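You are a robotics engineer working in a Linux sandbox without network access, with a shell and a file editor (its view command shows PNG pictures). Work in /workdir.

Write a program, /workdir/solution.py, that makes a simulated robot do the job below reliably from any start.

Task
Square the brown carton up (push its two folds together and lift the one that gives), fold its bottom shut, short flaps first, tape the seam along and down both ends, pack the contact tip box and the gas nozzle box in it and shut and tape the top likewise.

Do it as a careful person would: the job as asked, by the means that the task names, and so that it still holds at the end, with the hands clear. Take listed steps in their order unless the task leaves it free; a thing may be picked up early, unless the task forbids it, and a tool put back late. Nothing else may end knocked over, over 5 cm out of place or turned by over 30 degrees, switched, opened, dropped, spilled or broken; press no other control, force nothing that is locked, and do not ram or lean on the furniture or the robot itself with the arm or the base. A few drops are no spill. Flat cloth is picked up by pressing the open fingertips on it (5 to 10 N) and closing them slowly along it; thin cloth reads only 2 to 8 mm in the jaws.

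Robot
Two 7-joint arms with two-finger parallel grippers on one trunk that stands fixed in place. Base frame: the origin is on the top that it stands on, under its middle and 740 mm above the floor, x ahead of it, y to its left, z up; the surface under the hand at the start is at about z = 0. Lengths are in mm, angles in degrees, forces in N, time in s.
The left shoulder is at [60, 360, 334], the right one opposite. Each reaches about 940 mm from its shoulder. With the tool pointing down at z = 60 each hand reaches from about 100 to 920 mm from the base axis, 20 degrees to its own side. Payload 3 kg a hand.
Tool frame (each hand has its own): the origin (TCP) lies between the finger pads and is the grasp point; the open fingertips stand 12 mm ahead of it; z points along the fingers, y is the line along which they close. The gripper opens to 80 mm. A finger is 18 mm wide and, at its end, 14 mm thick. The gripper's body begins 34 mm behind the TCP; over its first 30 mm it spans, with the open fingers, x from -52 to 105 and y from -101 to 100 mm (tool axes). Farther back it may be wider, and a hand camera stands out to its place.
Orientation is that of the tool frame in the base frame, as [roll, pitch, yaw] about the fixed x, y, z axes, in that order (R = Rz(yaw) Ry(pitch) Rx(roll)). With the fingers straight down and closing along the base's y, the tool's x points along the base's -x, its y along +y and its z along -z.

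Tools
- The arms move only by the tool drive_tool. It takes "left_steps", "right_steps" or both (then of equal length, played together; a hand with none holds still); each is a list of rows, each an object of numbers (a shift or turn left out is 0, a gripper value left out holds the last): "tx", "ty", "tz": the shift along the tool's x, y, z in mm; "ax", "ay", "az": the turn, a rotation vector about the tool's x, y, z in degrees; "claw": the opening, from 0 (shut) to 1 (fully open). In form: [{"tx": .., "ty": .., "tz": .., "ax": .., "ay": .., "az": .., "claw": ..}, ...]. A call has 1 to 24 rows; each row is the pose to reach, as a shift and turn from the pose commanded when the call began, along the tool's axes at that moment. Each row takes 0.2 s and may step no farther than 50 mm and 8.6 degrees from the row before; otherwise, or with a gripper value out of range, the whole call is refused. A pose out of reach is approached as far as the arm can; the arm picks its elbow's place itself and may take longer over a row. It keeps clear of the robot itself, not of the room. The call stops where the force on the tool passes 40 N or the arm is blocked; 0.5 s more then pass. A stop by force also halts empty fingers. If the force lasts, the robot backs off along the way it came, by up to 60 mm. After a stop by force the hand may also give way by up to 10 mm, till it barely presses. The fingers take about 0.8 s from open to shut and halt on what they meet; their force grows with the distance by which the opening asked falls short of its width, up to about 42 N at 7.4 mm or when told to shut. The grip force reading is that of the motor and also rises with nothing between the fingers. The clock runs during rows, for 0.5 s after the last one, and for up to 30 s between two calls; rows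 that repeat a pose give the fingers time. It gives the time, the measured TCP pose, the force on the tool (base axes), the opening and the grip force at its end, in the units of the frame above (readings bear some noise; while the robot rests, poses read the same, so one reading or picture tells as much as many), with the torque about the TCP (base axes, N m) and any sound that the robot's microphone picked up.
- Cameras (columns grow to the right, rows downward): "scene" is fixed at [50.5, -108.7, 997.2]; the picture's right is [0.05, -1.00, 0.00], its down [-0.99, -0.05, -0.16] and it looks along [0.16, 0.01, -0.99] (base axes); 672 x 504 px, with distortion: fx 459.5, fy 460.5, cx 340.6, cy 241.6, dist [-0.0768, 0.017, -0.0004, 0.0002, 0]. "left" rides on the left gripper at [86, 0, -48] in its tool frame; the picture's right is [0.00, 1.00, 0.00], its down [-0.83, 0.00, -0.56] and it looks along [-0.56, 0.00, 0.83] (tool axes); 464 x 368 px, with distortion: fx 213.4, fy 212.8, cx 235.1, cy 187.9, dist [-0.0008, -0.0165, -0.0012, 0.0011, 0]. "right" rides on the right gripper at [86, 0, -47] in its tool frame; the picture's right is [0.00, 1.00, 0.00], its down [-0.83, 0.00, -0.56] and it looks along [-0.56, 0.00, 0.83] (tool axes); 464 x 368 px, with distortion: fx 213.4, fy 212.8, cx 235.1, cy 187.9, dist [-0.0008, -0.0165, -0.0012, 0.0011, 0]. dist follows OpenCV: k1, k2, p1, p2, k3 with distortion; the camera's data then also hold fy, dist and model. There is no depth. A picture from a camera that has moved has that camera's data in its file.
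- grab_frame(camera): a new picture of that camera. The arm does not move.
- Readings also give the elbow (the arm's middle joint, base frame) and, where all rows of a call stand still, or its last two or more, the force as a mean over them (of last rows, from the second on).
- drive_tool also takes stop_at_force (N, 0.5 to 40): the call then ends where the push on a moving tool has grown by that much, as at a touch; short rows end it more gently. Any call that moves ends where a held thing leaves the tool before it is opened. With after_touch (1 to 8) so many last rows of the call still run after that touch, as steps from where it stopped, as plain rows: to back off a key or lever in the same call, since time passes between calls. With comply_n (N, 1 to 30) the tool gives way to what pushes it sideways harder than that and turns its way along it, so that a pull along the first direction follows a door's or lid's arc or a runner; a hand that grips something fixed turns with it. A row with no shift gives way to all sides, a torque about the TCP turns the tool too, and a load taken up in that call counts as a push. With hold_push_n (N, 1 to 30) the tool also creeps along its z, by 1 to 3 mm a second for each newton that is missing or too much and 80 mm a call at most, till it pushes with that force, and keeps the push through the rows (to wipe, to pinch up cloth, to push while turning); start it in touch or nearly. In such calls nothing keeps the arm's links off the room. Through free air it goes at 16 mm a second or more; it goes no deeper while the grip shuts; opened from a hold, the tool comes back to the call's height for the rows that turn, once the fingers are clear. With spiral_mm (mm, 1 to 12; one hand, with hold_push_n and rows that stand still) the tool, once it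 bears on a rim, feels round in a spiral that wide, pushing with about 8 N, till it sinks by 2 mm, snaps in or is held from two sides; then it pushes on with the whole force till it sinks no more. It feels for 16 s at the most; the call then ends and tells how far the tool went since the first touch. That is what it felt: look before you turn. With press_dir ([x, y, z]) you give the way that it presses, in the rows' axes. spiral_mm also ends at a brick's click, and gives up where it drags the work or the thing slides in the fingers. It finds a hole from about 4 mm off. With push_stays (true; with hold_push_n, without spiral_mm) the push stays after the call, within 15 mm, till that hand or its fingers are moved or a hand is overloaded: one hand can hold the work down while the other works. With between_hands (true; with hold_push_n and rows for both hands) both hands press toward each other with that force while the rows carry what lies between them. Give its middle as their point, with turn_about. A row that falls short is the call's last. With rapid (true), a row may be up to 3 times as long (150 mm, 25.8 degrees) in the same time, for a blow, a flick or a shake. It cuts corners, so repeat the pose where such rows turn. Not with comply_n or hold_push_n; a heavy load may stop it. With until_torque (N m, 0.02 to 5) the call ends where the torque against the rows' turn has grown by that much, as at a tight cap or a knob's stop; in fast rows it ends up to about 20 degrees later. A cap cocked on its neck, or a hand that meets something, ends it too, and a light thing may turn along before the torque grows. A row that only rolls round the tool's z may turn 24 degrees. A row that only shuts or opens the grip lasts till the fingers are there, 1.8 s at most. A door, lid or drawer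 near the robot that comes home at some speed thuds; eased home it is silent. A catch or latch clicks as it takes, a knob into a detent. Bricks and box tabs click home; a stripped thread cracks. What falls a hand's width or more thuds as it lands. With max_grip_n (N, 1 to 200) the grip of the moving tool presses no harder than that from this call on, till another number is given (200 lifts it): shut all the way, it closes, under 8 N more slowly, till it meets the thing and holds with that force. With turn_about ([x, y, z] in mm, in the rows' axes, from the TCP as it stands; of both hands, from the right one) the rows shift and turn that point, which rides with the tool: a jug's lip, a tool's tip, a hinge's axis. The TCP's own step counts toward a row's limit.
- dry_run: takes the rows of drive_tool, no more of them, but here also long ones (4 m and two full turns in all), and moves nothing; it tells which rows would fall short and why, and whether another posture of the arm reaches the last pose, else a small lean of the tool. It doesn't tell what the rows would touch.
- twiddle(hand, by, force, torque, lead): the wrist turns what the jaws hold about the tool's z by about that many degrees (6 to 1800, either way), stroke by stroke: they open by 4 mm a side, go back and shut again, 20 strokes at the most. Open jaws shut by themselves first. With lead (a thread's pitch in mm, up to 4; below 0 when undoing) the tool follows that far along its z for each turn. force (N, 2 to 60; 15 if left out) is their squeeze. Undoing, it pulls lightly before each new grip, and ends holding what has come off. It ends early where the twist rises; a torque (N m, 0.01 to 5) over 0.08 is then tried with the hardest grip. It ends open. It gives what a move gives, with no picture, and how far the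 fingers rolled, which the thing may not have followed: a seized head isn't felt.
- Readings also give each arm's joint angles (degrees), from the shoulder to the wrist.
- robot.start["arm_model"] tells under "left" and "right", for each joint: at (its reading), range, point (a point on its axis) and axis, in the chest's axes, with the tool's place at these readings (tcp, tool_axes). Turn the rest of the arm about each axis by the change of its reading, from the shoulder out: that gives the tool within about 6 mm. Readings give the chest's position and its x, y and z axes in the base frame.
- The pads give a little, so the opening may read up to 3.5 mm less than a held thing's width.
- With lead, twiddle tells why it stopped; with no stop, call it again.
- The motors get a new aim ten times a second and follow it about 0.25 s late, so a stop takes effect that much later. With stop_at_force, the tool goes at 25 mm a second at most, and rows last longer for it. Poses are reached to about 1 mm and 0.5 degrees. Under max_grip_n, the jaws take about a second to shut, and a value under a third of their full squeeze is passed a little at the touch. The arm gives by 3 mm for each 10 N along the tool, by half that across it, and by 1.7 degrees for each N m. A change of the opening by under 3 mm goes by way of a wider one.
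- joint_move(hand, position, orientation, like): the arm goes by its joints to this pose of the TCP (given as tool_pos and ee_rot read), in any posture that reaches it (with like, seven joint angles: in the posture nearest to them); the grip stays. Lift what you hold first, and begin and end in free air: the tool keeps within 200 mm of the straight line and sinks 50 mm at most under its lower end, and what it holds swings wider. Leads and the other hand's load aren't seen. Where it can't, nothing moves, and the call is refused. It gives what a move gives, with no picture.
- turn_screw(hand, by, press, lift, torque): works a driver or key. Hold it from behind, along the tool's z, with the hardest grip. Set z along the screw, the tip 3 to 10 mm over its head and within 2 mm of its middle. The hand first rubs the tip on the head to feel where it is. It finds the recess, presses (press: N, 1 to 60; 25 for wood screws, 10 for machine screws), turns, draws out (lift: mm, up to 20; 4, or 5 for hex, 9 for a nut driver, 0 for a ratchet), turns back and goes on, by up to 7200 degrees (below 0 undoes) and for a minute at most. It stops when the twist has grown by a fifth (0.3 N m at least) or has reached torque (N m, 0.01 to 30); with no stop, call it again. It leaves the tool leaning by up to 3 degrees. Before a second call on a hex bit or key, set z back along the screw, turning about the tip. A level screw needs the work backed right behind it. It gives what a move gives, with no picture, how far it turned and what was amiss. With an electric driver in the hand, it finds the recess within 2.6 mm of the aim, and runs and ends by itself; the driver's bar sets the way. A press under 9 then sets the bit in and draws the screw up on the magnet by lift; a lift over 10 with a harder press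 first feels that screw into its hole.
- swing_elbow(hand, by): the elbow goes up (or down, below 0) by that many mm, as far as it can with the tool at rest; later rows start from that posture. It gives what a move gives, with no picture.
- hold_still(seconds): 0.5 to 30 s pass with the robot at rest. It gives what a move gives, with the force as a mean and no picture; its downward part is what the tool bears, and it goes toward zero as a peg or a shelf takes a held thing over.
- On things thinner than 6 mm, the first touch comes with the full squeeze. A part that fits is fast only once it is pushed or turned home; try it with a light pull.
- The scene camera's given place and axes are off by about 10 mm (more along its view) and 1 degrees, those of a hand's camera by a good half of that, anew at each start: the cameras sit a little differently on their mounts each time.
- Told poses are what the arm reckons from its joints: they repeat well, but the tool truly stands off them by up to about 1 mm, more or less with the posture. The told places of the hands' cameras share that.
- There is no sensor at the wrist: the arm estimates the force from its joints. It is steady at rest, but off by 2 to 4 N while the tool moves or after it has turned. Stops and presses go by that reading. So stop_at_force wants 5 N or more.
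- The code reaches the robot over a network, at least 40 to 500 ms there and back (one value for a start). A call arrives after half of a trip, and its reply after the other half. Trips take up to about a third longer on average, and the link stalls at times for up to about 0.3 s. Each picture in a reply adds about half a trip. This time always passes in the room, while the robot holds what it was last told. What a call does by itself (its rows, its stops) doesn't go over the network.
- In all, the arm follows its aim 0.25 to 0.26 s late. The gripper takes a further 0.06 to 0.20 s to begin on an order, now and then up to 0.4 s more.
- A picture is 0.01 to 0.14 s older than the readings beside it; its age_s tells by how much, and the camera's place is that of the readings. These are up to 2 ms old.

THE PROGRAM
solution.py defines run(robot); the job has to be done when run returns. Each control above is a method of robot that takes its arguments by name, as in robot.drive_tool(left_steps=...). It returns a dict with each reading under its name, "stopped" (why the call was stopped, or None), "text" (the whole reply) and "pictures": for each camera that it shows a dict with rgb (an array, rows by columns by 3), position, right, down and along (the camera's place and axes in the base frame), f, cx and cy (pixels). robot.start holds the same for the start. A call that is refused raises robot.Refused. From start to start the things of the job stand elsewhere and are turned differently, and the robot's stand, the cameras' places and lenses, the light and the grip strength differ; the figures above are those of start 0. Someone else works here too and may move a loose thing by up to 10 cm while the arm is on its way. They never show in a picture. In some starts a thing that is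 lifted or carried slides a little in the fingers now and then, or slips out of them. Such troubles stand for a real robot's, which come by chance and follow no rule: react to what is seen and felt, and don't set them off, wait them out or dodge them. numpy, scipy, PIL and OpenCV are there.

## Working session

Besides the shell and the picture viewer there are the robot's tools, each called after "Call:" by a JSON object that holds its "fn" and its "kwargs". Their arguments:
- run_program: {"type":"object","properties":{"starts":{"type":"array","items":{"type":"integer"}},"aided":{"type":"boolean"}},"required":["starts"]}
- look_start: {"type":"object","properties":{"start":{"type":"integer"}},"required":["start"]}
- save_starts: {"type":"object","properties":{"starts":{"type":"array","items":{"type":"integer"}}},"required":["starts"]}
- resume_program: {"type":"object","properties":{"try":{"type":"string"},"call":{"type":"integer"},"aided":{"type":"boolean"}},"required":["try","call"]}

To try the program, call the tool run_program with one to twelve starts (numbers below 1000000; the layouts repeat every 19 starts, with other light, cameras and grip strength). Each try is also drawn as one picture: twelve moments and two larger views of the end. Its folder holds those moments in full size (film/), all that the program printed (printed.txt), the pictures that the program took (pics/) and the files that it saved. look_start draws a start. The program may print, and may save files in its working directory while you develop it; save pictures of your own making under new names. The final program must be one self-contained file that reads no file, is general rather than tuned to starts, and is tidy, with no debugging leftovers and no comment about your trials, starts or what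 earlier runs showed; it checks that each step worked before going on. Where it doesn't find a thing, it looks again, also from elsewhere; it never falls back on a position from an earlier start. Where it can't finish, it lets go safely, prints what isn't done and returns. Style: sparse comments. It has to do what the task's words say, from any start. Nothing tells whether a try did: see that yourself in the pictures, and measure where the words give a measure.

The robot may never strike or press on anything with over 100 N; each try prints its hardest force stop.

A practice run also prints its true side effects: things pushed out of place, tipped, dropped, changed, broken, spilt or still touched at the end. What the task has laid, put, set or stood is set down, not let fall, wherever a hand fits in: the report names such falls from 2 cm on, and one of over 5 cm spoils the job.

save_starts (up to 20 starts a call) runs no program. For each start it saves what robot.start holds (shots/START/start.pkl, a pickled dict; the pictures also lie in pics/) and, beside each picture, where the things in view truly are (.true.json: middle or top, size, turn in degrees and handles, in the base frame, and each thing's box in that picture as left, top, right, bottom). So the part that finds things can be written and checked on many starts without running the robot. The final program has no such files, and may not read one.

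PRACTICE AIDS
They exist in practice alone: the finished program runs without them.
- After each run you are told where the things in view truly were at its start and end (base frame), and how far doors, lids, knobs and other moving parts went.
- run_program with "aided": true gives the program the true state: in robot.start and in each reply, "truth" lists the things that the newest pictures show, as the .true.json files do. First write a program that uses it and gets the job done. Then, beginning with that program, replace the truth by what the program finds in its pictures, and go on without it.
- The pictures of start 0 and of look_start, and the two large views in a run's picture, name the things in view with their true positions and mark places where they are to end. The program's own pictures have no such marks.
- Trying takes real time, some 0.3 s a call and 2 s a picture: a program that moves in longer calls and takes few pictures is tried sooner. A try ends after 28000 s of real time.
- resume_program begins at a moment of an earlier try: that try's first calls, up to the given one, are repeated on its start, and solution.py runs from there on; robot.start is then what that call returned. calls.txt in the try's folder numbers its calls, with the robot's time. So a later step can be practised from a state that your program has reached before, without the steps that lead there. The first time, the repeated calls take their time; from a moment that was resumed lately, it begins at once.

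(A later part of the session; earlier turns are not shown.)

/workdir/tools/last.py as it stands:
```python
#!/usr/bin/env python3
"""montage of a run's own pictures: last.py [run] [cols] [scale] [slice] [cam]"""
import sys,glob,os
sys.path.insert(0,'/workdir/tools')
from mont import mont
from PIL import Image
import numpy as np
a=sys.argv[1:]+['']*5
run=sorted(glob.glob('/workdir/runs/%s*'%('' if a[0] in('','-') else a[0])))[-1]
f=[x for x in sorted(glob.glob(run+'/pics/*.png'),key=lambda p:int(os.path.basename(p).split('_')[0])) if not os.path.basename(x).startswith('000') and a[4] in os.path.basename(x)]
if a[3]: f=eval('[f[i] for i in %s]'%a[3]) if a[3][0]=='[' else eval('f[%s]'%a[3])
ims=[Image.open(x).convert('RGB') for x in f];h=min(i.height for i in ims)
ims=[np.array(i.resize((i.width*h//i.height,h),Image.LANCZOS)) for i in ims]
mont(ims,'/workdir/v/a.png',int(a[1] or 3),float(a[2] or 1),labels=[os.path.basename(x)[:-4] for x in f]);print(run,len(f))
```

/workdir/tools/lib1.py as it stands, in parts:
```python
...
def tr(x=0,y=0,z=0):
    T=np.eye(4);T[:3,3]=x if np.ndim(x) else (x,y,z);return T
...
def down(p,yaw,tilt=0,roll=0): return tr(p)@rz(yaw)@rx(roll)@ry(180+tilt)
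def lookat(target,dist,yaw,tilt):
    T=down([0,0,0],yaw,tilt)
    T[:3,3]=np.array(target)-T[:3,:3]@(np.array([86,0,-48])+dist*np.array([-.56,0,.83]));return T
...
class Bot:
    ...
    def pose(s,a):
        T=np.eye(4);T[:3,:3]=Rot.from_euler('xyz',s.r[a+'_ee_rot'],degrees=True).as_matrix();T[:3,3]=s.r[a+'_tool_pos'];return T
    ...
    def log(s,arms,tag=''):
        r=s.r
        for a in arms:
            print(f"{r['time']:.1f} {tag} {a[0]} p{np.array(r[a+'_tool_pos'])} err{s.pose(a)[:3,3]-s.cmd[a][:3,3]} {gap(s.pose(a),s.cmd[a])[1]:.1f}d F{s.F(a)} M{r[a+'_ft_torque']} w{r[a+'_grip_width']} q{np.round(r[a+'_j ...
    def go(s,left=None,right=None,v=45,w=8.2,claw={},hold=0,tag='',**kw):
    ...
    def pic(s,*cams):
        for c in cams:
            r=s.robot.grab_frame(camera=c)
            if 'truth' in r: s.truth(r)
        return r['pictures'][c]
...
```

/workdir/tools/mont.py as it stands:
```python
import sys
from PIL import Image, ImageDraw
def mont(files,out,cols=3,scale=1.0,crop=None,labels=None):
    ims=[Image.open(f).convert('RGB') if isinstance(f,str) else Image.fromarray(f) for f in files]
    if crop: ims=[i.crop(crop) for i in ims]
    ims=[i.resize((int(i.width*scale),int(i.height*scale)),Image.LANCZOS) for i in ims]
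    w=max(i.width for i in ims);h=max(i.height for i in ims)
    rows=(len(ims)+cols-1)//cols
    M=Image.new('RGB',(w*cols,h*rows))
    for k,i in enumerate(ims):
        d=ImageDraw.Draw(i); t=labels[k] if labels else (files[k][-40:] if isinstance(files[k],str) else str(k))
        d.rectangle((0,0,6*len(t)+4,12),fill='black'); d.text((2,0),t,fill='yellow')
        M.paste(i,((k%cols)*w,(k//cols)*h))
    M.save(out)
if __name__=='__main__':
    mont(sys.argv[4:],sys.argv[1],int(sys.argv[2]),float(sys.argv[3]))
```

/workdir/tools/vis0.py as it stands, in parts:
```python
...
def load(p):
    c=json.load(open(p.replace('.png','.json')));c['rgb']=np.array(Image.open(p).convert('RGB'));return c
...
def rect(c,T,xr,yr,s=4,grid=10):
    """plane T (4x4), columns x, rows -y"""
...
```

View /workdir/v/a.png

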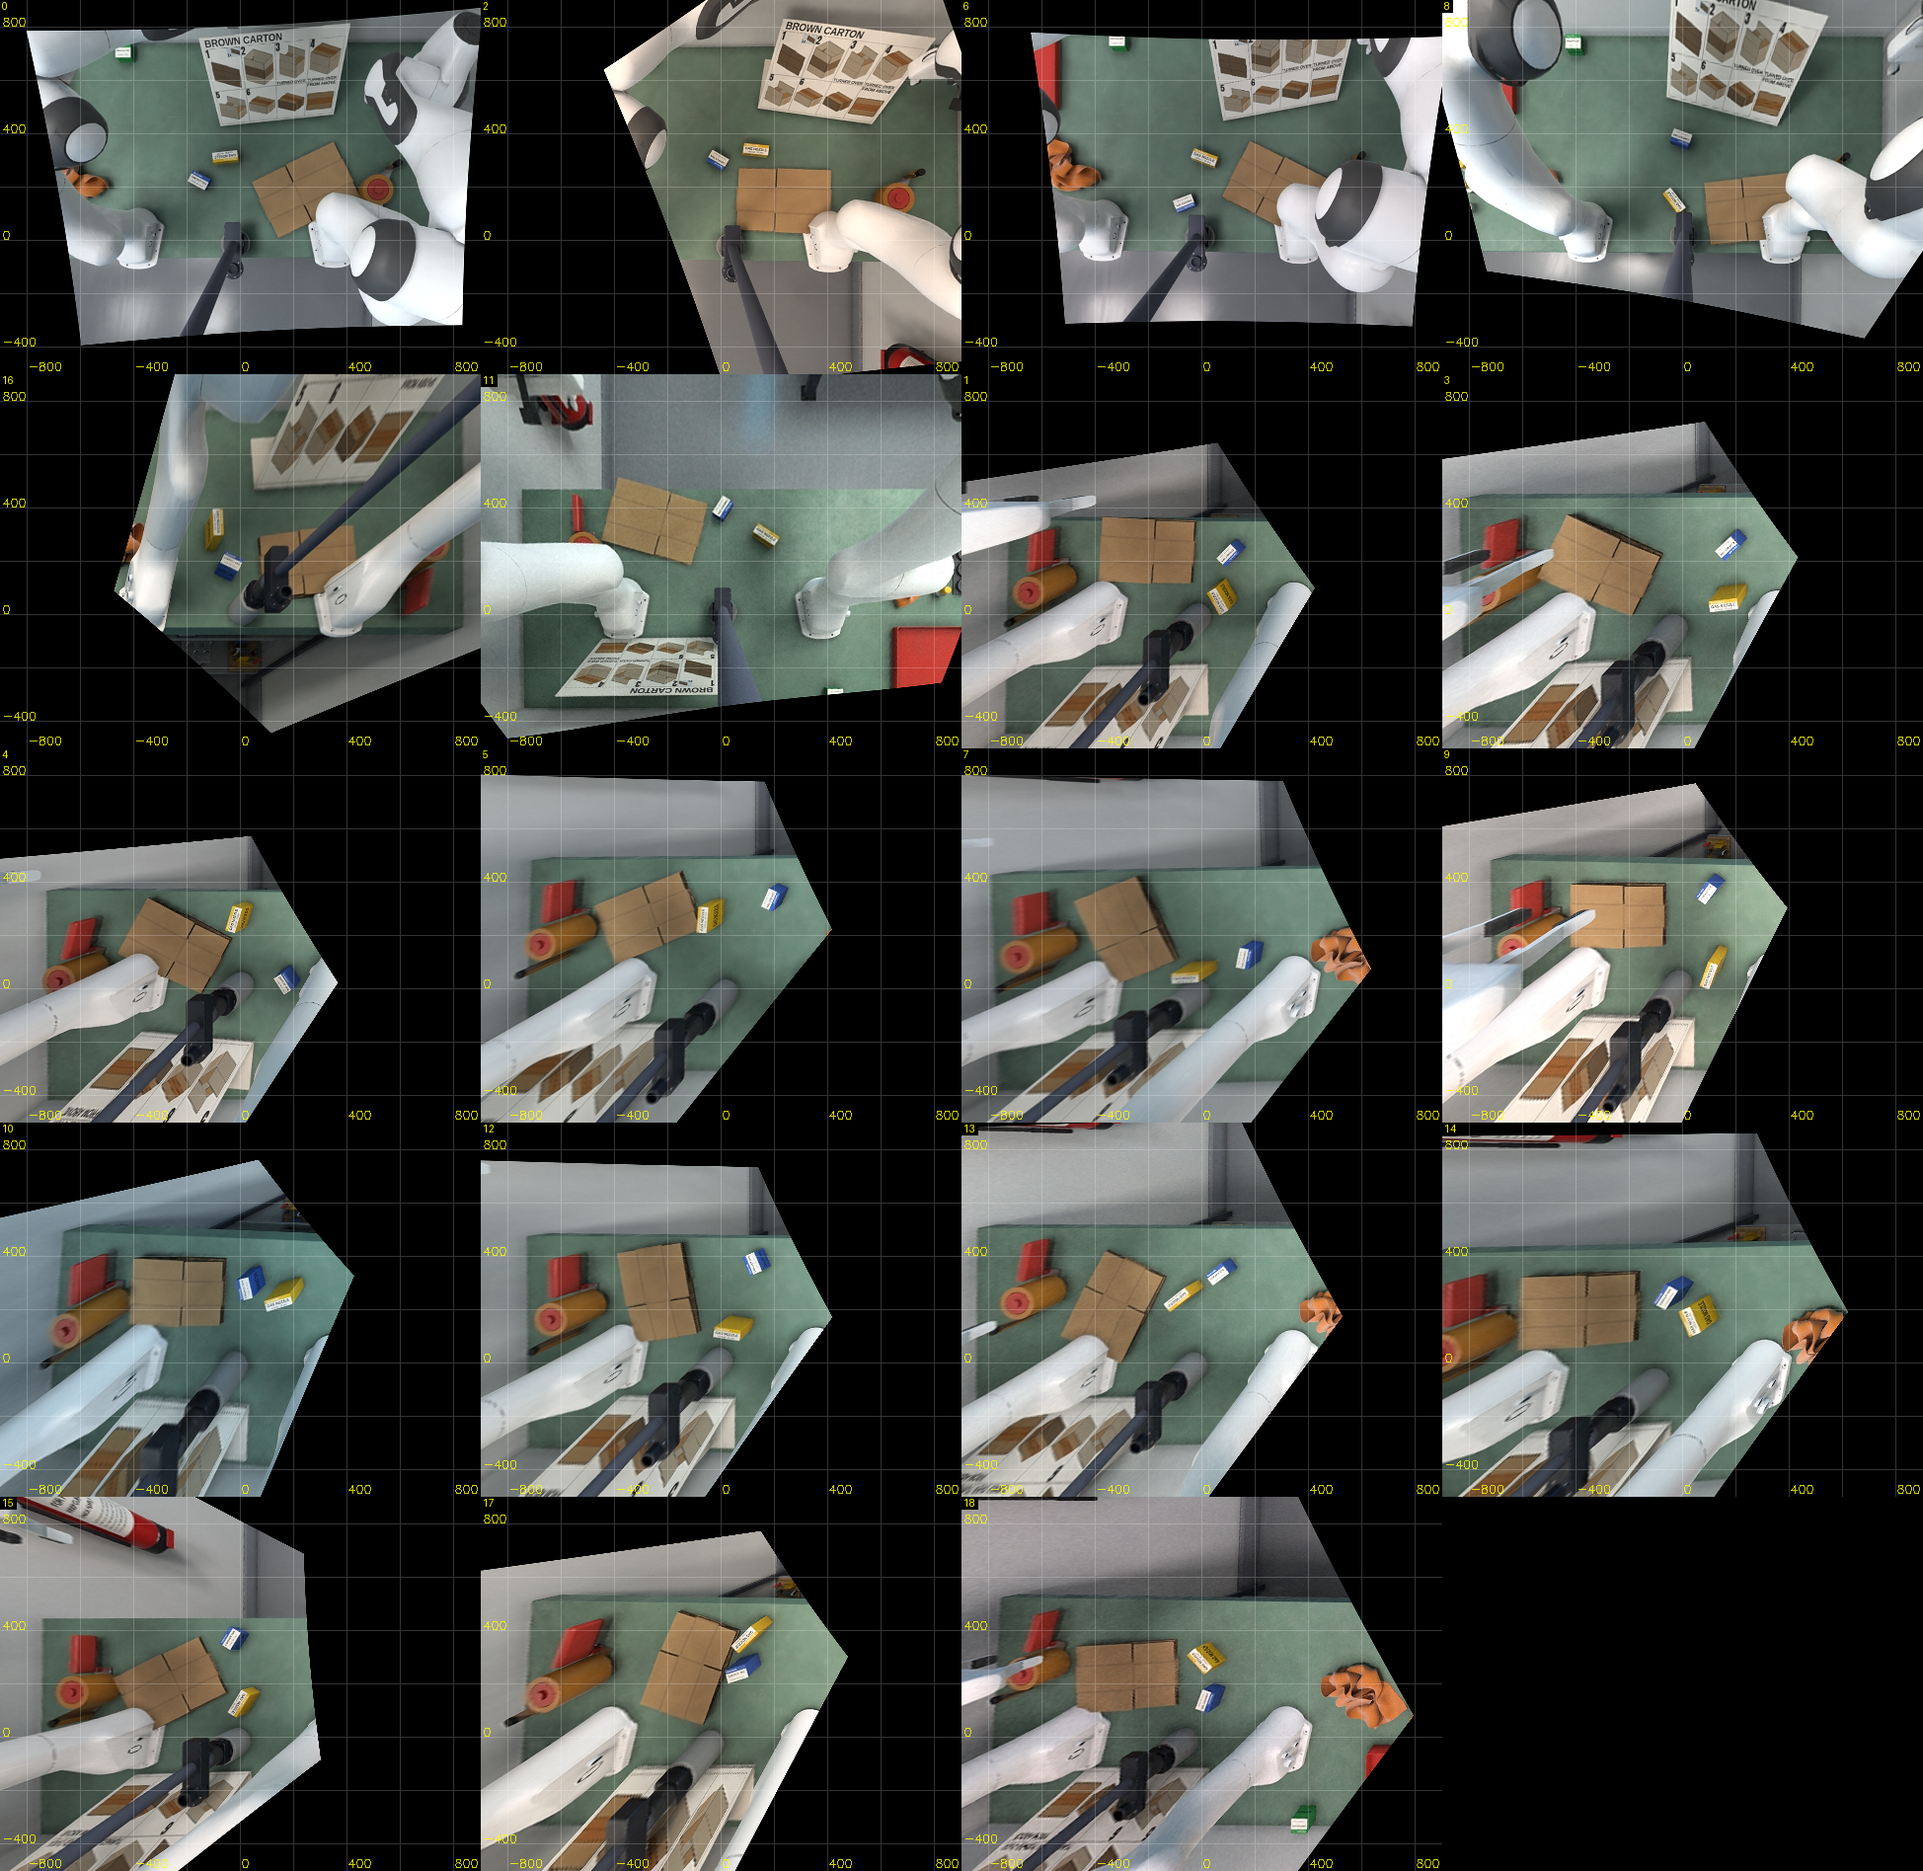

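```bash
cd /workdir
cat > solution.py <<'E'
import sys; sys.path.insert(0,'/workdir/tools')
from lib1 import *
def run(robot):
    b=Bot(robot)
    b.go(left=down([450,120,330],0),right=lookat([450,120,370],330,90,-50))
    b.pic('right')
    b.go(left=down([450,120,330],-90));b.pic('right')
    b.go(left=down([450,120,330],-90),claw={'left':0},hold=4);b.pic('right')
    b.go(left=down([450,120,330],-180));b.pic('right')
    b.go(left=down([450,120,330],-265),claw={'left':80});b.pic('right')
    b.go(left=down([450,120,400],-180,0,-85));b.pic('right')
E
```

```text
(no output)
```

Call:
{"fn": "run_program", "kwargs": {"starts": [9]}}

```text
start 9: the program ran to its end; ended at 18 s after 12 calls; force stops 0; side effects: none; picture: runs/007_start9/film.png
truly, at the start (base frame, mm): brown carton middle [265.0, 150.0, 2.0], turned 90.0 degrees; contact tip box middle [382.0, -134.0, 14.0], turned -35.0 degrees; brown carton inside top [305.0, 150.0, 74.0], turned 90.0 degrees; gas nozzle box middle [102.0, -154.0, 18.0], turned -19.0 degrees; brown carton back bottom flap middle [346.0, 290.0, 11.0], turned to 0.0 degrees (shut 90.0, open 0.0); brown carton right bottom flap middle [342.0, 320.0, 4.0], turned to -0.0 degrees (shut 90.0, open 0.0); brown carton front bottom flap middle [346.0, 150.0, 2.0], turned to 0.0 degrees (shut 90.0, open 0.0); brown carton left bottom flap middle [342.0, 120.0, 8.0], turned to 0.0 degrees (shut 90.0, open 0.0); brown carton back wall middle [265.0, 290.0, 11.0], turned to 178.0 degrees (shut 90.0, open 0.0)
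truly, at the end (base frame, mm): brown carton middle [265.0, 150.0, 2.0], turned 90.0 degrees; contact tip box middle [382.0, -134.0, 14.0], turned -35.0 degrees; brown carton inside top [305.0, 150.0, 74.0], turned 90.0 degrees; gas nozzle box middle [102.0, -154.0, 18.0], turned -19.0 degrees; brown carton left bottom flap middle [342.0, 120.0, 8.0], turned to 0.0 degrees (shut 90.0, open 0.0); brown carton front bottom flap middle [346.0, 150.0, 2.0], turned to 0.0 degrees (shut 90.0, open 0.0); brown carton left wall middle [265.0, 120.0, 8.0], turned to 2.0 degrees (shut 90.0, open 0.0); brown carton back bottom flap middle [346.0, 290.0, 11.0], turned to 0.0 degrees (shut 90.0, open 0.0); brown carton right bottom flap middle [342.0, 320.0, 4.0], turned to -0.0 degrees (shut 90.0, open 0.0); brown carton back wall middle [265.0, 290.0, 11.0], turned to 178.0 degrees (shut 90.0, open 0.0)
truly, parts that move: brown carton back bottom flap turns from 90 (shut) to 0 (open) degrees: 0 at the start, 0 to 0 on the way, 0 at the end; brown carton right bottom flap turns from 90 (shut) to 0 (open) degrees: -0 at the start, -0 to -0 on the way, -0 at the end; brown carton front bottom flap turns from 90 (shut) to 0 (open) degrees: 0 at the start, 0 to 0 on the way, 0 at the end; brown carton left bottom flap turns from 90 (shut) to 0 (open) degrees: 0 at the start, 0 to 0 on the way, 0 at the end; brown carton back wall turns from 90 (shut) to 0 (open) degrees: 178 at the start, 178 to 178 on the way, 178 at the end; brown carton left wall turns from 90 (shut) to 0 (open) degrees: 2 at the start, 2 to 2 on the way, 2 at the end; brown carton left top flap turns from 90 (shut) to 0 (open) degrees: 0 at the start, 0 to 0 on the way, 0 at the end; brown carton front top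 flap turns from 90 (shut) to 0 (open) degrees: 0 at the start, 0 to 0 on the way, 0 at the end
3.4  l p[449.9 119.6 330.5] err[-0.1 -0.4  0.5] 0.0d F[-2.9 -0.5  0.7] M[0.0, -0.39, -0.04] w80.0 q[ 15 -16  16 136   5  60  28] 
3.4  r p[ 449.5 -117.   439.5] err[-0.5 -0.4 -0. ] 0.2d F[ 2.  -2.5  1.3] M[0.11, 0.29, -0.1] w80.0 q[ 31 -28 -12 140  50  58 -94] 
6.3  l p[450.1 119.7 330.3] err[ 0.1 -0.3  0.3] 0.2d F[0.4 1.3 1.1] M[0.14, 0.29, 0.2] w80.0 q[ 25 -15   6 136   2  60 -60] 
8.8  l p[450.2 119.8 330.2] err[ 0.2 -0.2  0.2] 0.1d F[1.  1.8 1.3] M[-0.01, 0.41, 0.24] w0.0 q[ 25 -15   6 136   2  60 -60] 
12.0  l p[449.5 119.9 329.7] err[-0.5 -0.1 -0.3] 0.1d F[ 0.7  1.7 -0.6] M[0.09, 0.48, 0.2] w0.0 q[  35  -15   -3  136   -1   59 -148] 
15.0  l p[450.3 119.3 330. ] err[ 0.3 -0.7  0. ] 0.3d F[-1.2  0.7  1.3] M[0.2, 0.09, 0.19] w79.5 q[ 100  -34  -61  134  -32   67 -209] 
18.0  l p[450.  119.8 379.4] err[  0.   -0.2 -20.6] 34.1d F[-1.7  1.   0.2] M[0.09, 0.36, -0.14] w79.5 q[  94    3  -42  118  -46  102 -153]
```

```bash
cd /workdir; python3 - <<'E'
import sys,glob;sys.path.insert(0,'tools')
from vis0 import *;from mont import mont
f=sorted(glob.glob('runs/007_start9/pics/*_right.png'))[1:]
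T=np.eye(4);T[:3,:3]=np.array([[1,0,0],[0,0,1],[0,-1,0]]).T;T[:3,3]=[450,120,330]
ims=[rect(load(x),T,(-120,120),(-30,170),s=2.6) for x in f[:5]]+[load(f[5])['rgb']]
mont(ims,'v/a.png',3,1)
E
```

```text
(no output)
```

View /workdir/v/a.png

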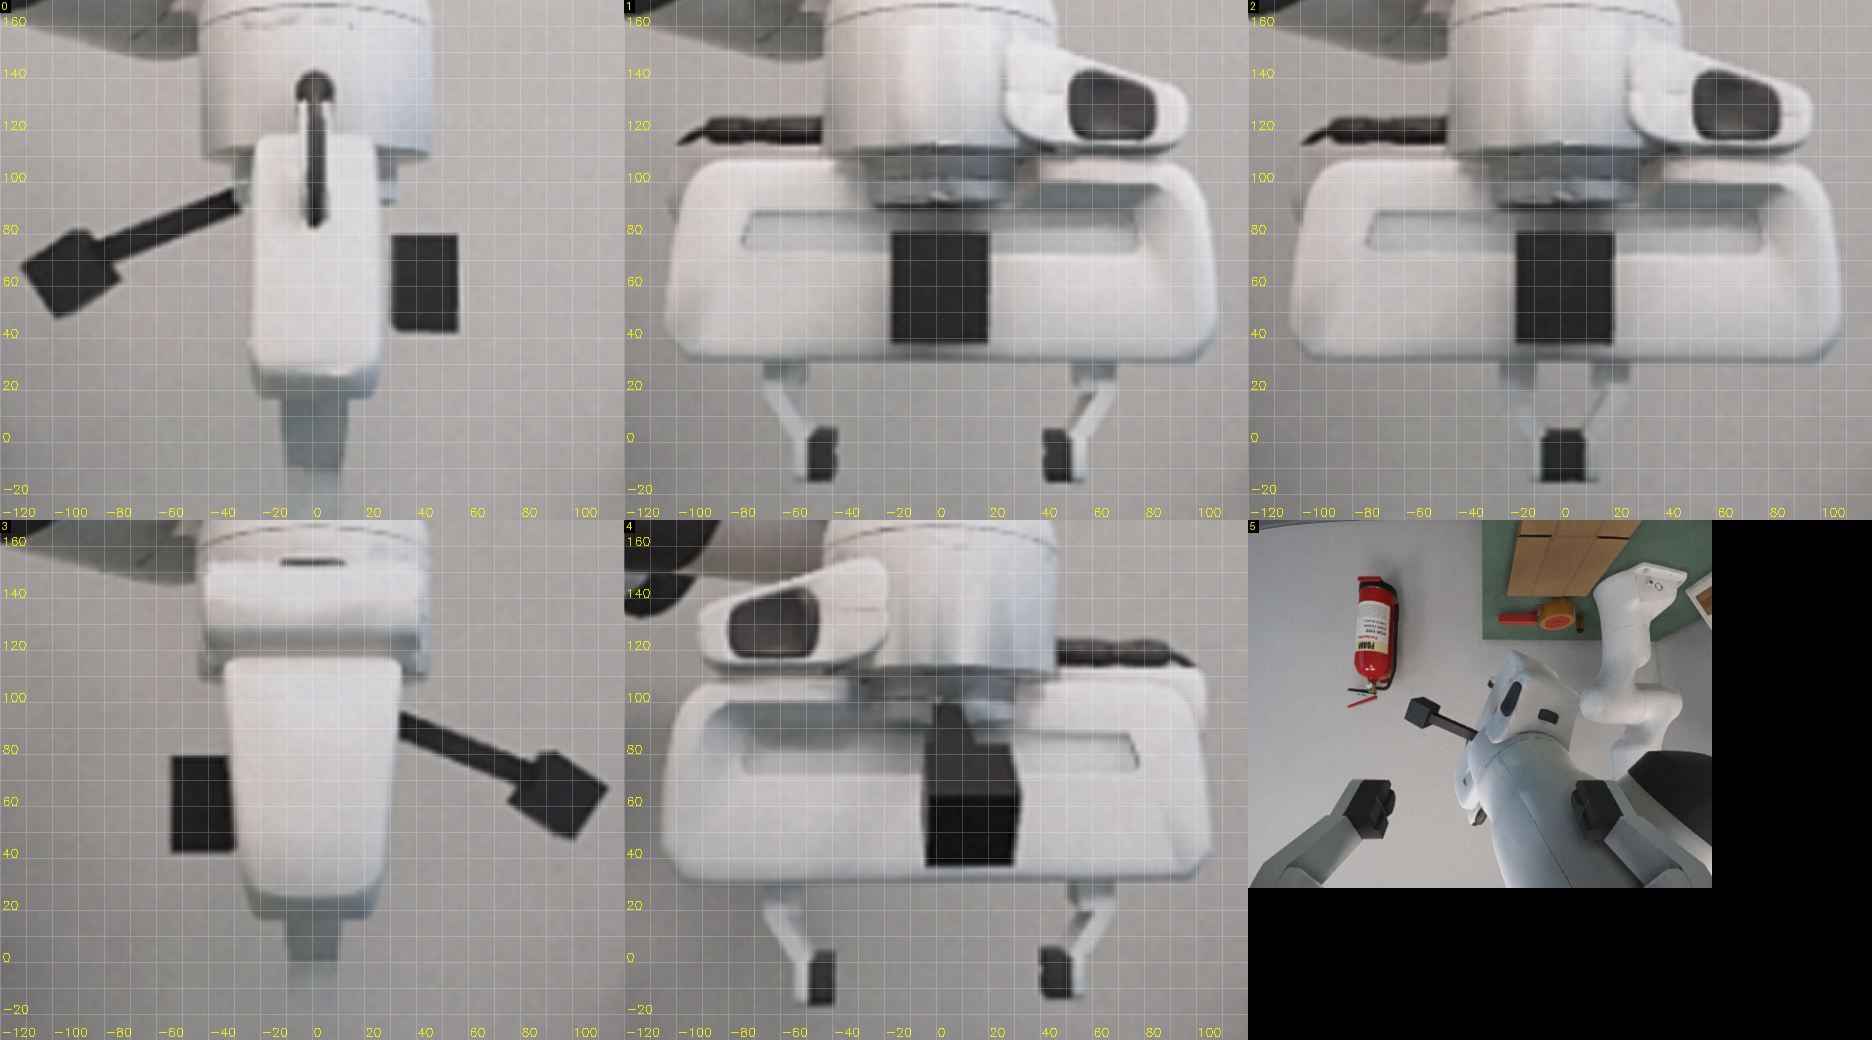

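```bash
cd /workdir
cat > solution.py <<'E'
import sys; sys.path.insert(0,'/workdir/tools')
from lib1 import *
def tip(p,yaw,tilt,off=(-9,0,12)): return down(p,yaw,tilt)@tr(-np.array(off))
def run(robot):
    b=Bot(robot)
    b.go(left=[down([265,220,100],-90),down([265,220,35],-90)],right=down([300,-250,200],90))
    b.go(left=down([265,220,15],-90),stop_at_force=6)
    p=b.pose('left')[:3,3]-[0,0,1.5]
    b.go(left=down(p,-90));b.go(left=down([240,120,p[2]],-70),v=15,w=3);b.pic('left')
    b.go(left=down([240,60,p[2]],-90),v=15,w=3);b.pic('left')
    b.go(left=down([240,60,100],-90));b.pic('left')
E
```

```text
(no output)
```

Call:
{"fn": "run_program", "kwargs": {"starts": [9], "aided": true}}

```text
start 9: the program ran to its end; ended at 16 s after 9 calls; force stops 0; side effects: none; picture: runs/008_start9/film.png
truly, at the start (base frame, mm): brown carton middle [265.0, 150.0, 2.0], turned 90.0 degrees; contact tip box middle [382.0, -134.0, 14.0], turned -35.0 degrees; brown carton inside top [305.0, 150.0, 74.0], turned 90.0 degrees; gas nozzle box middle [102.0, -154.0, 18.0], turned -19.0 degrees; brown carton back bottom flap middle [346.0, 290.0, 11.0], turned to 0.0 degrees (shut 90.0, open 0.0); brown carton right bottom flap middle [342.0, 320.0, 4.0], turned to -0.0 degrees (shut 90.0, open 0.0); brown carton front bottom flap middle [346.0, 150.0, 2.0], turned to 0.0 degrees (shut 90.0, open 0.0); brown carton left bottom flap middle [342.0, 120.0, 8.0], turned to 0.0 degrees (shut 90.0, open 0.0); brown carton back wall middle [265.0, 290.0, 11.0], turned to 178.0 degrees (shut 90.0, open 0.0)
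truly, at the end (base frame, mm): brown carton middle [238.0, -2.0, 2.0], turned 88.0 degrees; contact tip box middle [382.0, -134.0, 14.0], turned -35.0 degrees; brown carton inside top [278.0, -3.0, 74.0], turned 88.0 degrees; gas nozzle box middle [102.0, -154.0, 18.0], turned -19.0 degrees; brown carton back wall middle [243.0, 138.0, 11.0], turned to 178.0 degrees (shut 90.0, open 0.0); brown carton left wall middle [237.0, -32.0, 8.0], turned to 2.0 degrees (shut 90.0, open 0.0); brown carton front top flap middle [157.0, 1.0, 2.0], turned to 0.1 degrees (shut 90.0, open 0.0); brown carton front bottom flap middle [319.0, -4.0, 2.0], turned to 0.2 degrees (shut 90.0, open 0.0); brown carton back top flap middle [162.0, 141.0, 11.0], turned to 0.1 degrees (shut 90.0, open 0.0); brown carton back bottom flap middle [324.0, 135.0, 11.0], turned to 0.0 degrees (shut 90.0, open 0.0); brown carton left top flap middle [159.0, -29.0, 8.0], turned to 0.0 degrees (shut 90.0, open 0.0); brown carton left bottom flap middle [314.0, -34.0, 8.0], turned to 0.0 degrees (shut 90.0, open 0.0); brown carton right bottom flap middle [321.0, 166.0, 4.0], turned to 0.1 degrees (shut 90.0, open 0.0); orange spatter blanket middle [155.0, -589.0, 23.0], its own corners [[174.0, -600.0, 1.0], [203.0, -456.0, 27.0], [160.0, -579.0, 67.0], [81.0, -745.0, 6.0]], 24% lying open; red tape gun middle [245.0, 475.0, 29.0], turned 180.0 degrees
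truly, parts that move: brown carton back bottom flap turns from 90 (shut) to 0 (open) degrees: 0 at the start, 0 to 0 on the way, 0 at the end; brown carton right bottom flap turns from 90 (shut) to 0 (open) degrees: -0 at the start, -0 to 0.1 on the way, 0.1 at the end; brown carton front bottom flap turns from 90 (shut) to 0 (open) degrees: 0 at the start, 0 to 0.2 on the way, 0.2 at the end; brown carton left bottom flap turns from 90 (shut) to 0 (open) degrees: 0 at the start, 0 to 0 on the way, 0 at the end; brown carton back wall turns from 90 (shut) to 0 (open) degrees: 178 at the start, 178 to 178 on the way, 178 at the end; brown carton left wall turns from 90 (shut) to 0 (open) degrees: 2 at the start, 2 to 2 on the way, 2 at the end; brown carton back top flap turns from 90 (shut) to 0 (open) degrees: 0 at the start, 0 to 0.1 on the way, 0.1 at the end; brown carton front top flap turns from 90 (shut) to 0 (open) degrees: 0 at the start, 0 to 0.1 on the way, 0.1 at the end
4.3  l p[279.9 224.3 112. ] err[14.9  4.3 77. ] 4.6d F[ 0.5 -0.5  0.3] M[0.22, 0.2, 0.16] w80.0 q[ -25  -75   90  174   88   75 -104] 
4.3  r p[ 299.9 -249.7  199.8] err[-0.1  0.3 -0.2] 0.2d F[ 2.4 -1.8  1.1] M[0.39, 0.13, -0.28] w80.0 q[ 68 -61 -56 174 -54  64 -28] 
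8.8  l p[266.3 219.5  24.7] err[ 1.3 -0.5  9.7] 0.5d F[2.  1.1 1.6] M[-0.09, 0.33, 0.01] w80.0 q[ -32  -71  113  170  110   68 -111] stopped in row 3 (left hand): the force on the tool changed by as much as was asked; the commanded pose now lies on the row's line, as far along as the tool got
9.6  l p[266.4 219.9  24.6] err[0.1 0.4 1.4] 0.1d F[-0.3  0.3  6.7] M[-0.01, 0.24, 0.07] w80.0 q[ -32  -71  114  170  110   68 -112] 
11.6  l p[239.7 120.8  24.5] err[-0.3  0.8  1.3] 0.5d F[-0.8  3.4  5.7] M[-0.13, 0.05, 0.0] w80.0 q[-25 -67 111 162 102  61 -75] 
   T: c back bot=0; c back top=0; c back wall=178; c front bot=0; c front top=0; c inside@[297.0, 72.0, 74.0] yaw107.0; c left bot=0; c left top=0; c left wall=2; c right bot=0; c@[259.0, 61.0, 2.0] yaw107.0 tilt0; red tape gun@[245.0, 475.0, 29.0] yaw180.0 tilt0
14.4  l p[239.6  60.9  24.8] err[-0.4  0.9  1.6] 0.2d F[0.5 3.4 4.5] M[-0.11, 0.26, 0.12] w80.0 q[-40 -43 119 153  87  37 -89] 
   T: c back bot=0; c back top=0; c back wall=178; c front bot=0; c front top=0; c inside@[278.0, -3.0, 74.0] yaw88.0; c left bot=0; c left top=0; c left wall=2; c right bot=0; c@[238.0, -2.0, 2.0] yaw88.0 tilt0; red tape gun@[245.0, 475.0, 29.0] yaw180.0 tilt0
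15.6  l p[239.8  60.6  98.8] err[-0.2  0.6 -1.2] 0.4d F[-0.2  0.7  1. ] M[0.08, 0.02, -0.06] w80.0 q[-22 -37  96 159  68  40 -78] 
   T: c back bot=0; c back top=0; c back wall=178; c front bot=0; c front top=0; c inside@[278.0, -3.0, 74.0] yaw88.0; c left bot=0; c left top=0; c left wall=2; c right bot=0; c@[238.0, -2.0, 2.0] yaw88.0 tilt0; red tape gun@[245.0, 475.0, 29.0] yaw180.0 tilt0; {'name': 'orange spatter blanket', 'centre': [155.0, -589.0, 23.0], 'corners': [[241.0, -592.0, 16.0], [203.0, -456.0, 27.0], [19.0, -639.0, 14.0], [81.0, -745.0, 6.0]], 'top_z': 75.0, 'own_corners': [[174.0, -600.0, 1.0], [203.0, -456.0, 27.0], [160.0, -579.0, 67.0], [81.0, -745.0, 6.0]], 'lies_open': 0.24}
```

```bash
cd /workdir
cat > solution.py <<'E'
import sys; sys.path.insert(0,'/workdir/tools')
from lib1 import *
def tip(p,yaw,tilt,off=(-9,0,12)): return down(p,yaw,tilt)@tr(-np.array(off))
def run(robot):
    b=Bot(robot)
    C=tr(238,-2,0)@rz(88)
    L=lambda x,z,t=5:C@tip([x,0,z],180,-t)
    R=lambda x,z,t=10:C@tip([x,0,z],0,-t)
    b.go(left=[L(255,60),L(255,3)],right=[R(-112,60),R(-112,3)])
    b.go(right=R(-101,3),v=3)
    for x in(243,240,238,236):
        b.go(left=L(x,3),v=3);b.log(['right'])
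    b.pic('scene')
    def at(phi,k=0):
        a=np.radians(phi);return L(100+(140-k)*np.cos(a)+4*np.sin(a),max(3,4+140*np.sin(a)-12))
    for phi in(8,15,25):
        b.go(left=at(phi,3),v=4);b.log(['right']);b.pic('scene')
    b.go(left=[at(p,1) for p in(30,35,40,45,50)],v=6);b.log(['right']);b.pic('scene')
E
```

```text
(no output)
```

Call:
{"fn": "resume_program", "kwargs": {"try": "008_start9", "call": 9, "aided": true}}

```text
start 9: the program ran to its end; ended at 39 s after 17 calls; force stops 0; side effects: none; picture: runs/009_start9/film.png
truly, at the start (base frame, mm): brown carton middle [265.0, 150.0, 2.0], turned 90.0 degrees; contact tip box middle [382.0, -134.0, 14.0], turned -35.0 degrees; brown carton inside top [305.0, 150.0, 74.0], turned 90.0 degrees; gas nozzle box middle [102.0, -154.0, 18.0], turned -19.0 degrees; brown carton back bottom flap middle [346.0, 290.0, 11.0], turned to 0.0 degrees (shut 90.0, open 0.0); brown carton right bottom flap middle [342.0, 320.0, 4.0], turned to -0.0 degrees (shut 90.0, open 0.0); brown carton front bottom flap middle [346.0, 150.0, 2.0], turned to 0.0 degrees (shut 90.0, open 0.0); brown carton left bottom flap middle [342.0, 120.0, 8.0], turned to 0.0 degrees (shut 90.0, open 0.0); brown carton back wall middle [265.0, 290.0, 11.0], turned to 178.0 degrees (shut 90.0, open 0.0)
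truly, at the end (base frame, mm): brown carton middle [239.0, 1.0, 2.0], turned 88.0 degrees; contact tip box middle [382.0, -134.0, 14.0], turned -35.0 degrees; brown carton inside top [278.0, -1.0, 74.0], turned 88.0 degrees; gas nozzle box middle [102.0, -154.0, 18.0], turned -19.0 degrees; brown carton back wall middle [244.0, 140.0, 11.0], turned to 178.0 degrees (shut 90.0, open 0.0); brown carton right bottom flap middle [322.0, 168.0, 4.0], turned to 0.1 degrees (shut 90.0, open 0.0); brown carton back bottom flap middle [325.0, 138.0, 11.0], turned to 0.0 degrees (shut 90.0, open 0.0); brown carton back top flap middle [162.0, 143.0, 11.0], turned to 0.1 degrees (shut 90.0, open 0.0); red tape gun middle [245.0, 475.0, 29.0], turned 180.0 degrees; brown carton front bottom flap middle [320.0, -2.0, 2.0], turned to 0.1 degrees (shut 90.0, open 0.0); brown carton front top flap middle [158.0, 3.0, 2.0], turned to 0.1 degrees (shut 90.0, open 0.0); brown carton left wall middle [238.0, -29.0, 8.0], turned to 2.0 degrees (shut 90.0, open 0.0); brown carton left bottom flap middle [315.0, -32.0, 8.0], turned to 0.0 degrees (shut 90.0, open 0.0); brown carton left top flap middle [160.0, -27.0, 8.0], turned to 0.0 degrees (shut 90.0, open 0.0); orange spatter blanket middle [155.0, -589.0, 23.0], its own corners [[174.0, -600.0, 1.0], [203.0, -456.0, 27.0], [160.0, -579.0, 67.0], [81.0, -745.0, 6.0]], 24% lying open
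truly, parts that move: brown carton back bottom flap turns from 90 (shut) to 0 (open) degrees: 0 at the start, 0 to 0 on the way, 0 at the end; brown carton right bottom flap turns from 90 (shut) to 0 (open) degrees: -0 at the start, -0 to 0.1 on the way, 0.1 at the end; brown carton front bottom flap turns from 90 (shut) to 0 (open) degrees: 0 at the start, 0 to 0.2 on the way, 0.1 at the end; brown carton left bottom flap turns from 90 (shut) to 0 (open) degrees: 0 at the start, 0 to 0 on the way, 0 at the end; brown carton back wall turns from 90 (shut) to 0 (open) degrees: 178 at the start, 178 to 178 on the way, 178 at the end; brown carton left wall turns from 90 (shut) to 0 (open) degrees: 2 at the start, 2 to 2 on the way, 2 at the end; brown carton back top flap turns from 90 (shut) to 0 (open) degrees: 0 at the start, 0 to 0.1 on the way, 0.1 at the end; brown carton front top flap turns from 90 (shut) to 0 (open) degrees: 0 at the start, 0 to 0.1 on the way, 0.1 at the end
0. ] err[ 0.7 -0.7  0.6] 0.4d F[0.7 2.  0.5] M[-0.17, 0.13, -0.04] w80.0 q[ -44  -33  108  174  106   34 -131] 
36.3  r p[ 294.5 -239.7  188.9] err[0.1 0.1 0. ] 0.0d F[ 1.5 -2.   0.8] M[0.28, 0.02, -0.35] w80.0 q[ 74 -65 -63 174 -60  68 -22] 
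   T: c back bot=0; c back top=0; c back wall=178; c front bot=0; c front top=0; c inside@[278.0, -1.0, 74.0] yaw88.0; c left bot=0; c left top=0; c left wall=2; c right bot=0; c@[239.0, 1.0, 2.0] yaw88.0 tilt0; red tape gun@[245.0, 475.0, 29.0] yaw180.0 tilt0; {'name': 'orange spatter blanket', 'centre': [155.0, -589.0, 23.0], 'corners': [[241.0, -592.0, 16.0], [203.0, -456.0, 27.0], [19.0, -639.0, 14.0], [81.0, -745.0, 6.0]], 'top_z': 75.0, 'own_corners': [[174.0, -600.0, 1.0], [203.0, -456.0, 27.0], [160.0, -579.0, 67.0], [81.0, -745.0, 6.0]], 'lies_open': 0.24}
38.3  l p[247.4 234.8  56.2] err[ 1.2  1.1 -6.1] 0.5d F[ 0.   1.4 -0.3] M[-0.09, 0.18, 0.02] w80.0 q[ -82   -4  137  174   94    5 -132] 
38.3  r p[ 294.5 -239.7  188.9] err[0.1 0.1 0. ] 0.0d F[ 1.7 -2.1  0.8] M[0.37, 0.01, -0.3] w80.0 q[ 74 -65 -63 174 -60  68 -22] 
   T: c back bot=0; c back top=0; c back wall=178; c front bot=0; c front top=0; c inside@[278.0, -1.0, 74.0] yaw88.0; c left bot=0; c left top=0; c left wall=2; c right bot=0; c@[239.0, 1.0, 2.0] yaw88.0 tilt0; red tape gun@[245.0, 475.0, 29.0] yaw180.0 tilt0; {'name': 'orange spatter blanket', 'centre': [155.0, -589.0, 23.0], 'corners': [[241.0, -592.0, 16.0], [203.0, -456.0, 27.0], [19.0, -639.0, 14.0], [81.0, -745.0, 6.0]], 'top_z': 75.0, 'own_corners': [[174.0, -600.0, 1.0], [203.0, -456.0, 27.0], [160.0, -579.0, 67.0], [81.0, -745.0, 6.0]], 'lies_open': 0.24}
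39.3  l p[247.3 234.9  56.1] err[  2.2  34.6 -54.3] 0.5d F[ 0.1  1.5 -0.1] M[-0.06, 0.18, 0.02] w80.0 q[ -82   -4  137  174   94    6 -132] 
39.3  r p[ 294.5 -239.7  188.9] err[0.1 0.1 0. ] 0.0d F[ 1.8 -2.3  1. ] M[0.41, -0.01, -0.31] w80.0 q[ 74 -65 -63 174 -60  68 -22] 
   T: c back bot=0; c back top=0; c back wall=178; c front bot=0; c front top=0; c inside@[278.0, -1.0, 74.0] yaw88.0; c left bot=0; c left top=0; c left wall=2; c right bot=0; c@[239.0, 1.0, 2.0] yaw88.0 tilt0; red tape gun@[245.0, 475.0, 29.0] yaw180.0 tilt0; {'name': 'orange spatter blanket', 'centre': [155.0, -589.0, 23.0], 'corners': [[241.0, -592.0, 16.0], [203.0, -456.0, 27.0], [19.0, -639.0, 14.0], [81.0, -745.0, 6.0]], 'top_z': 75.0, 'own_corners': [[174.0, -600.0, 1.0], [203.0, -456.0, 27.0], [160.0, -579.0, 67.0], [81.0, -745.0, 6.0]], 'lies_open': 0.24}
```

```bash
cd /workdir; tools/last.py - 3 1 -5:
```

```text
/workdir/runs/009_start9 5
```

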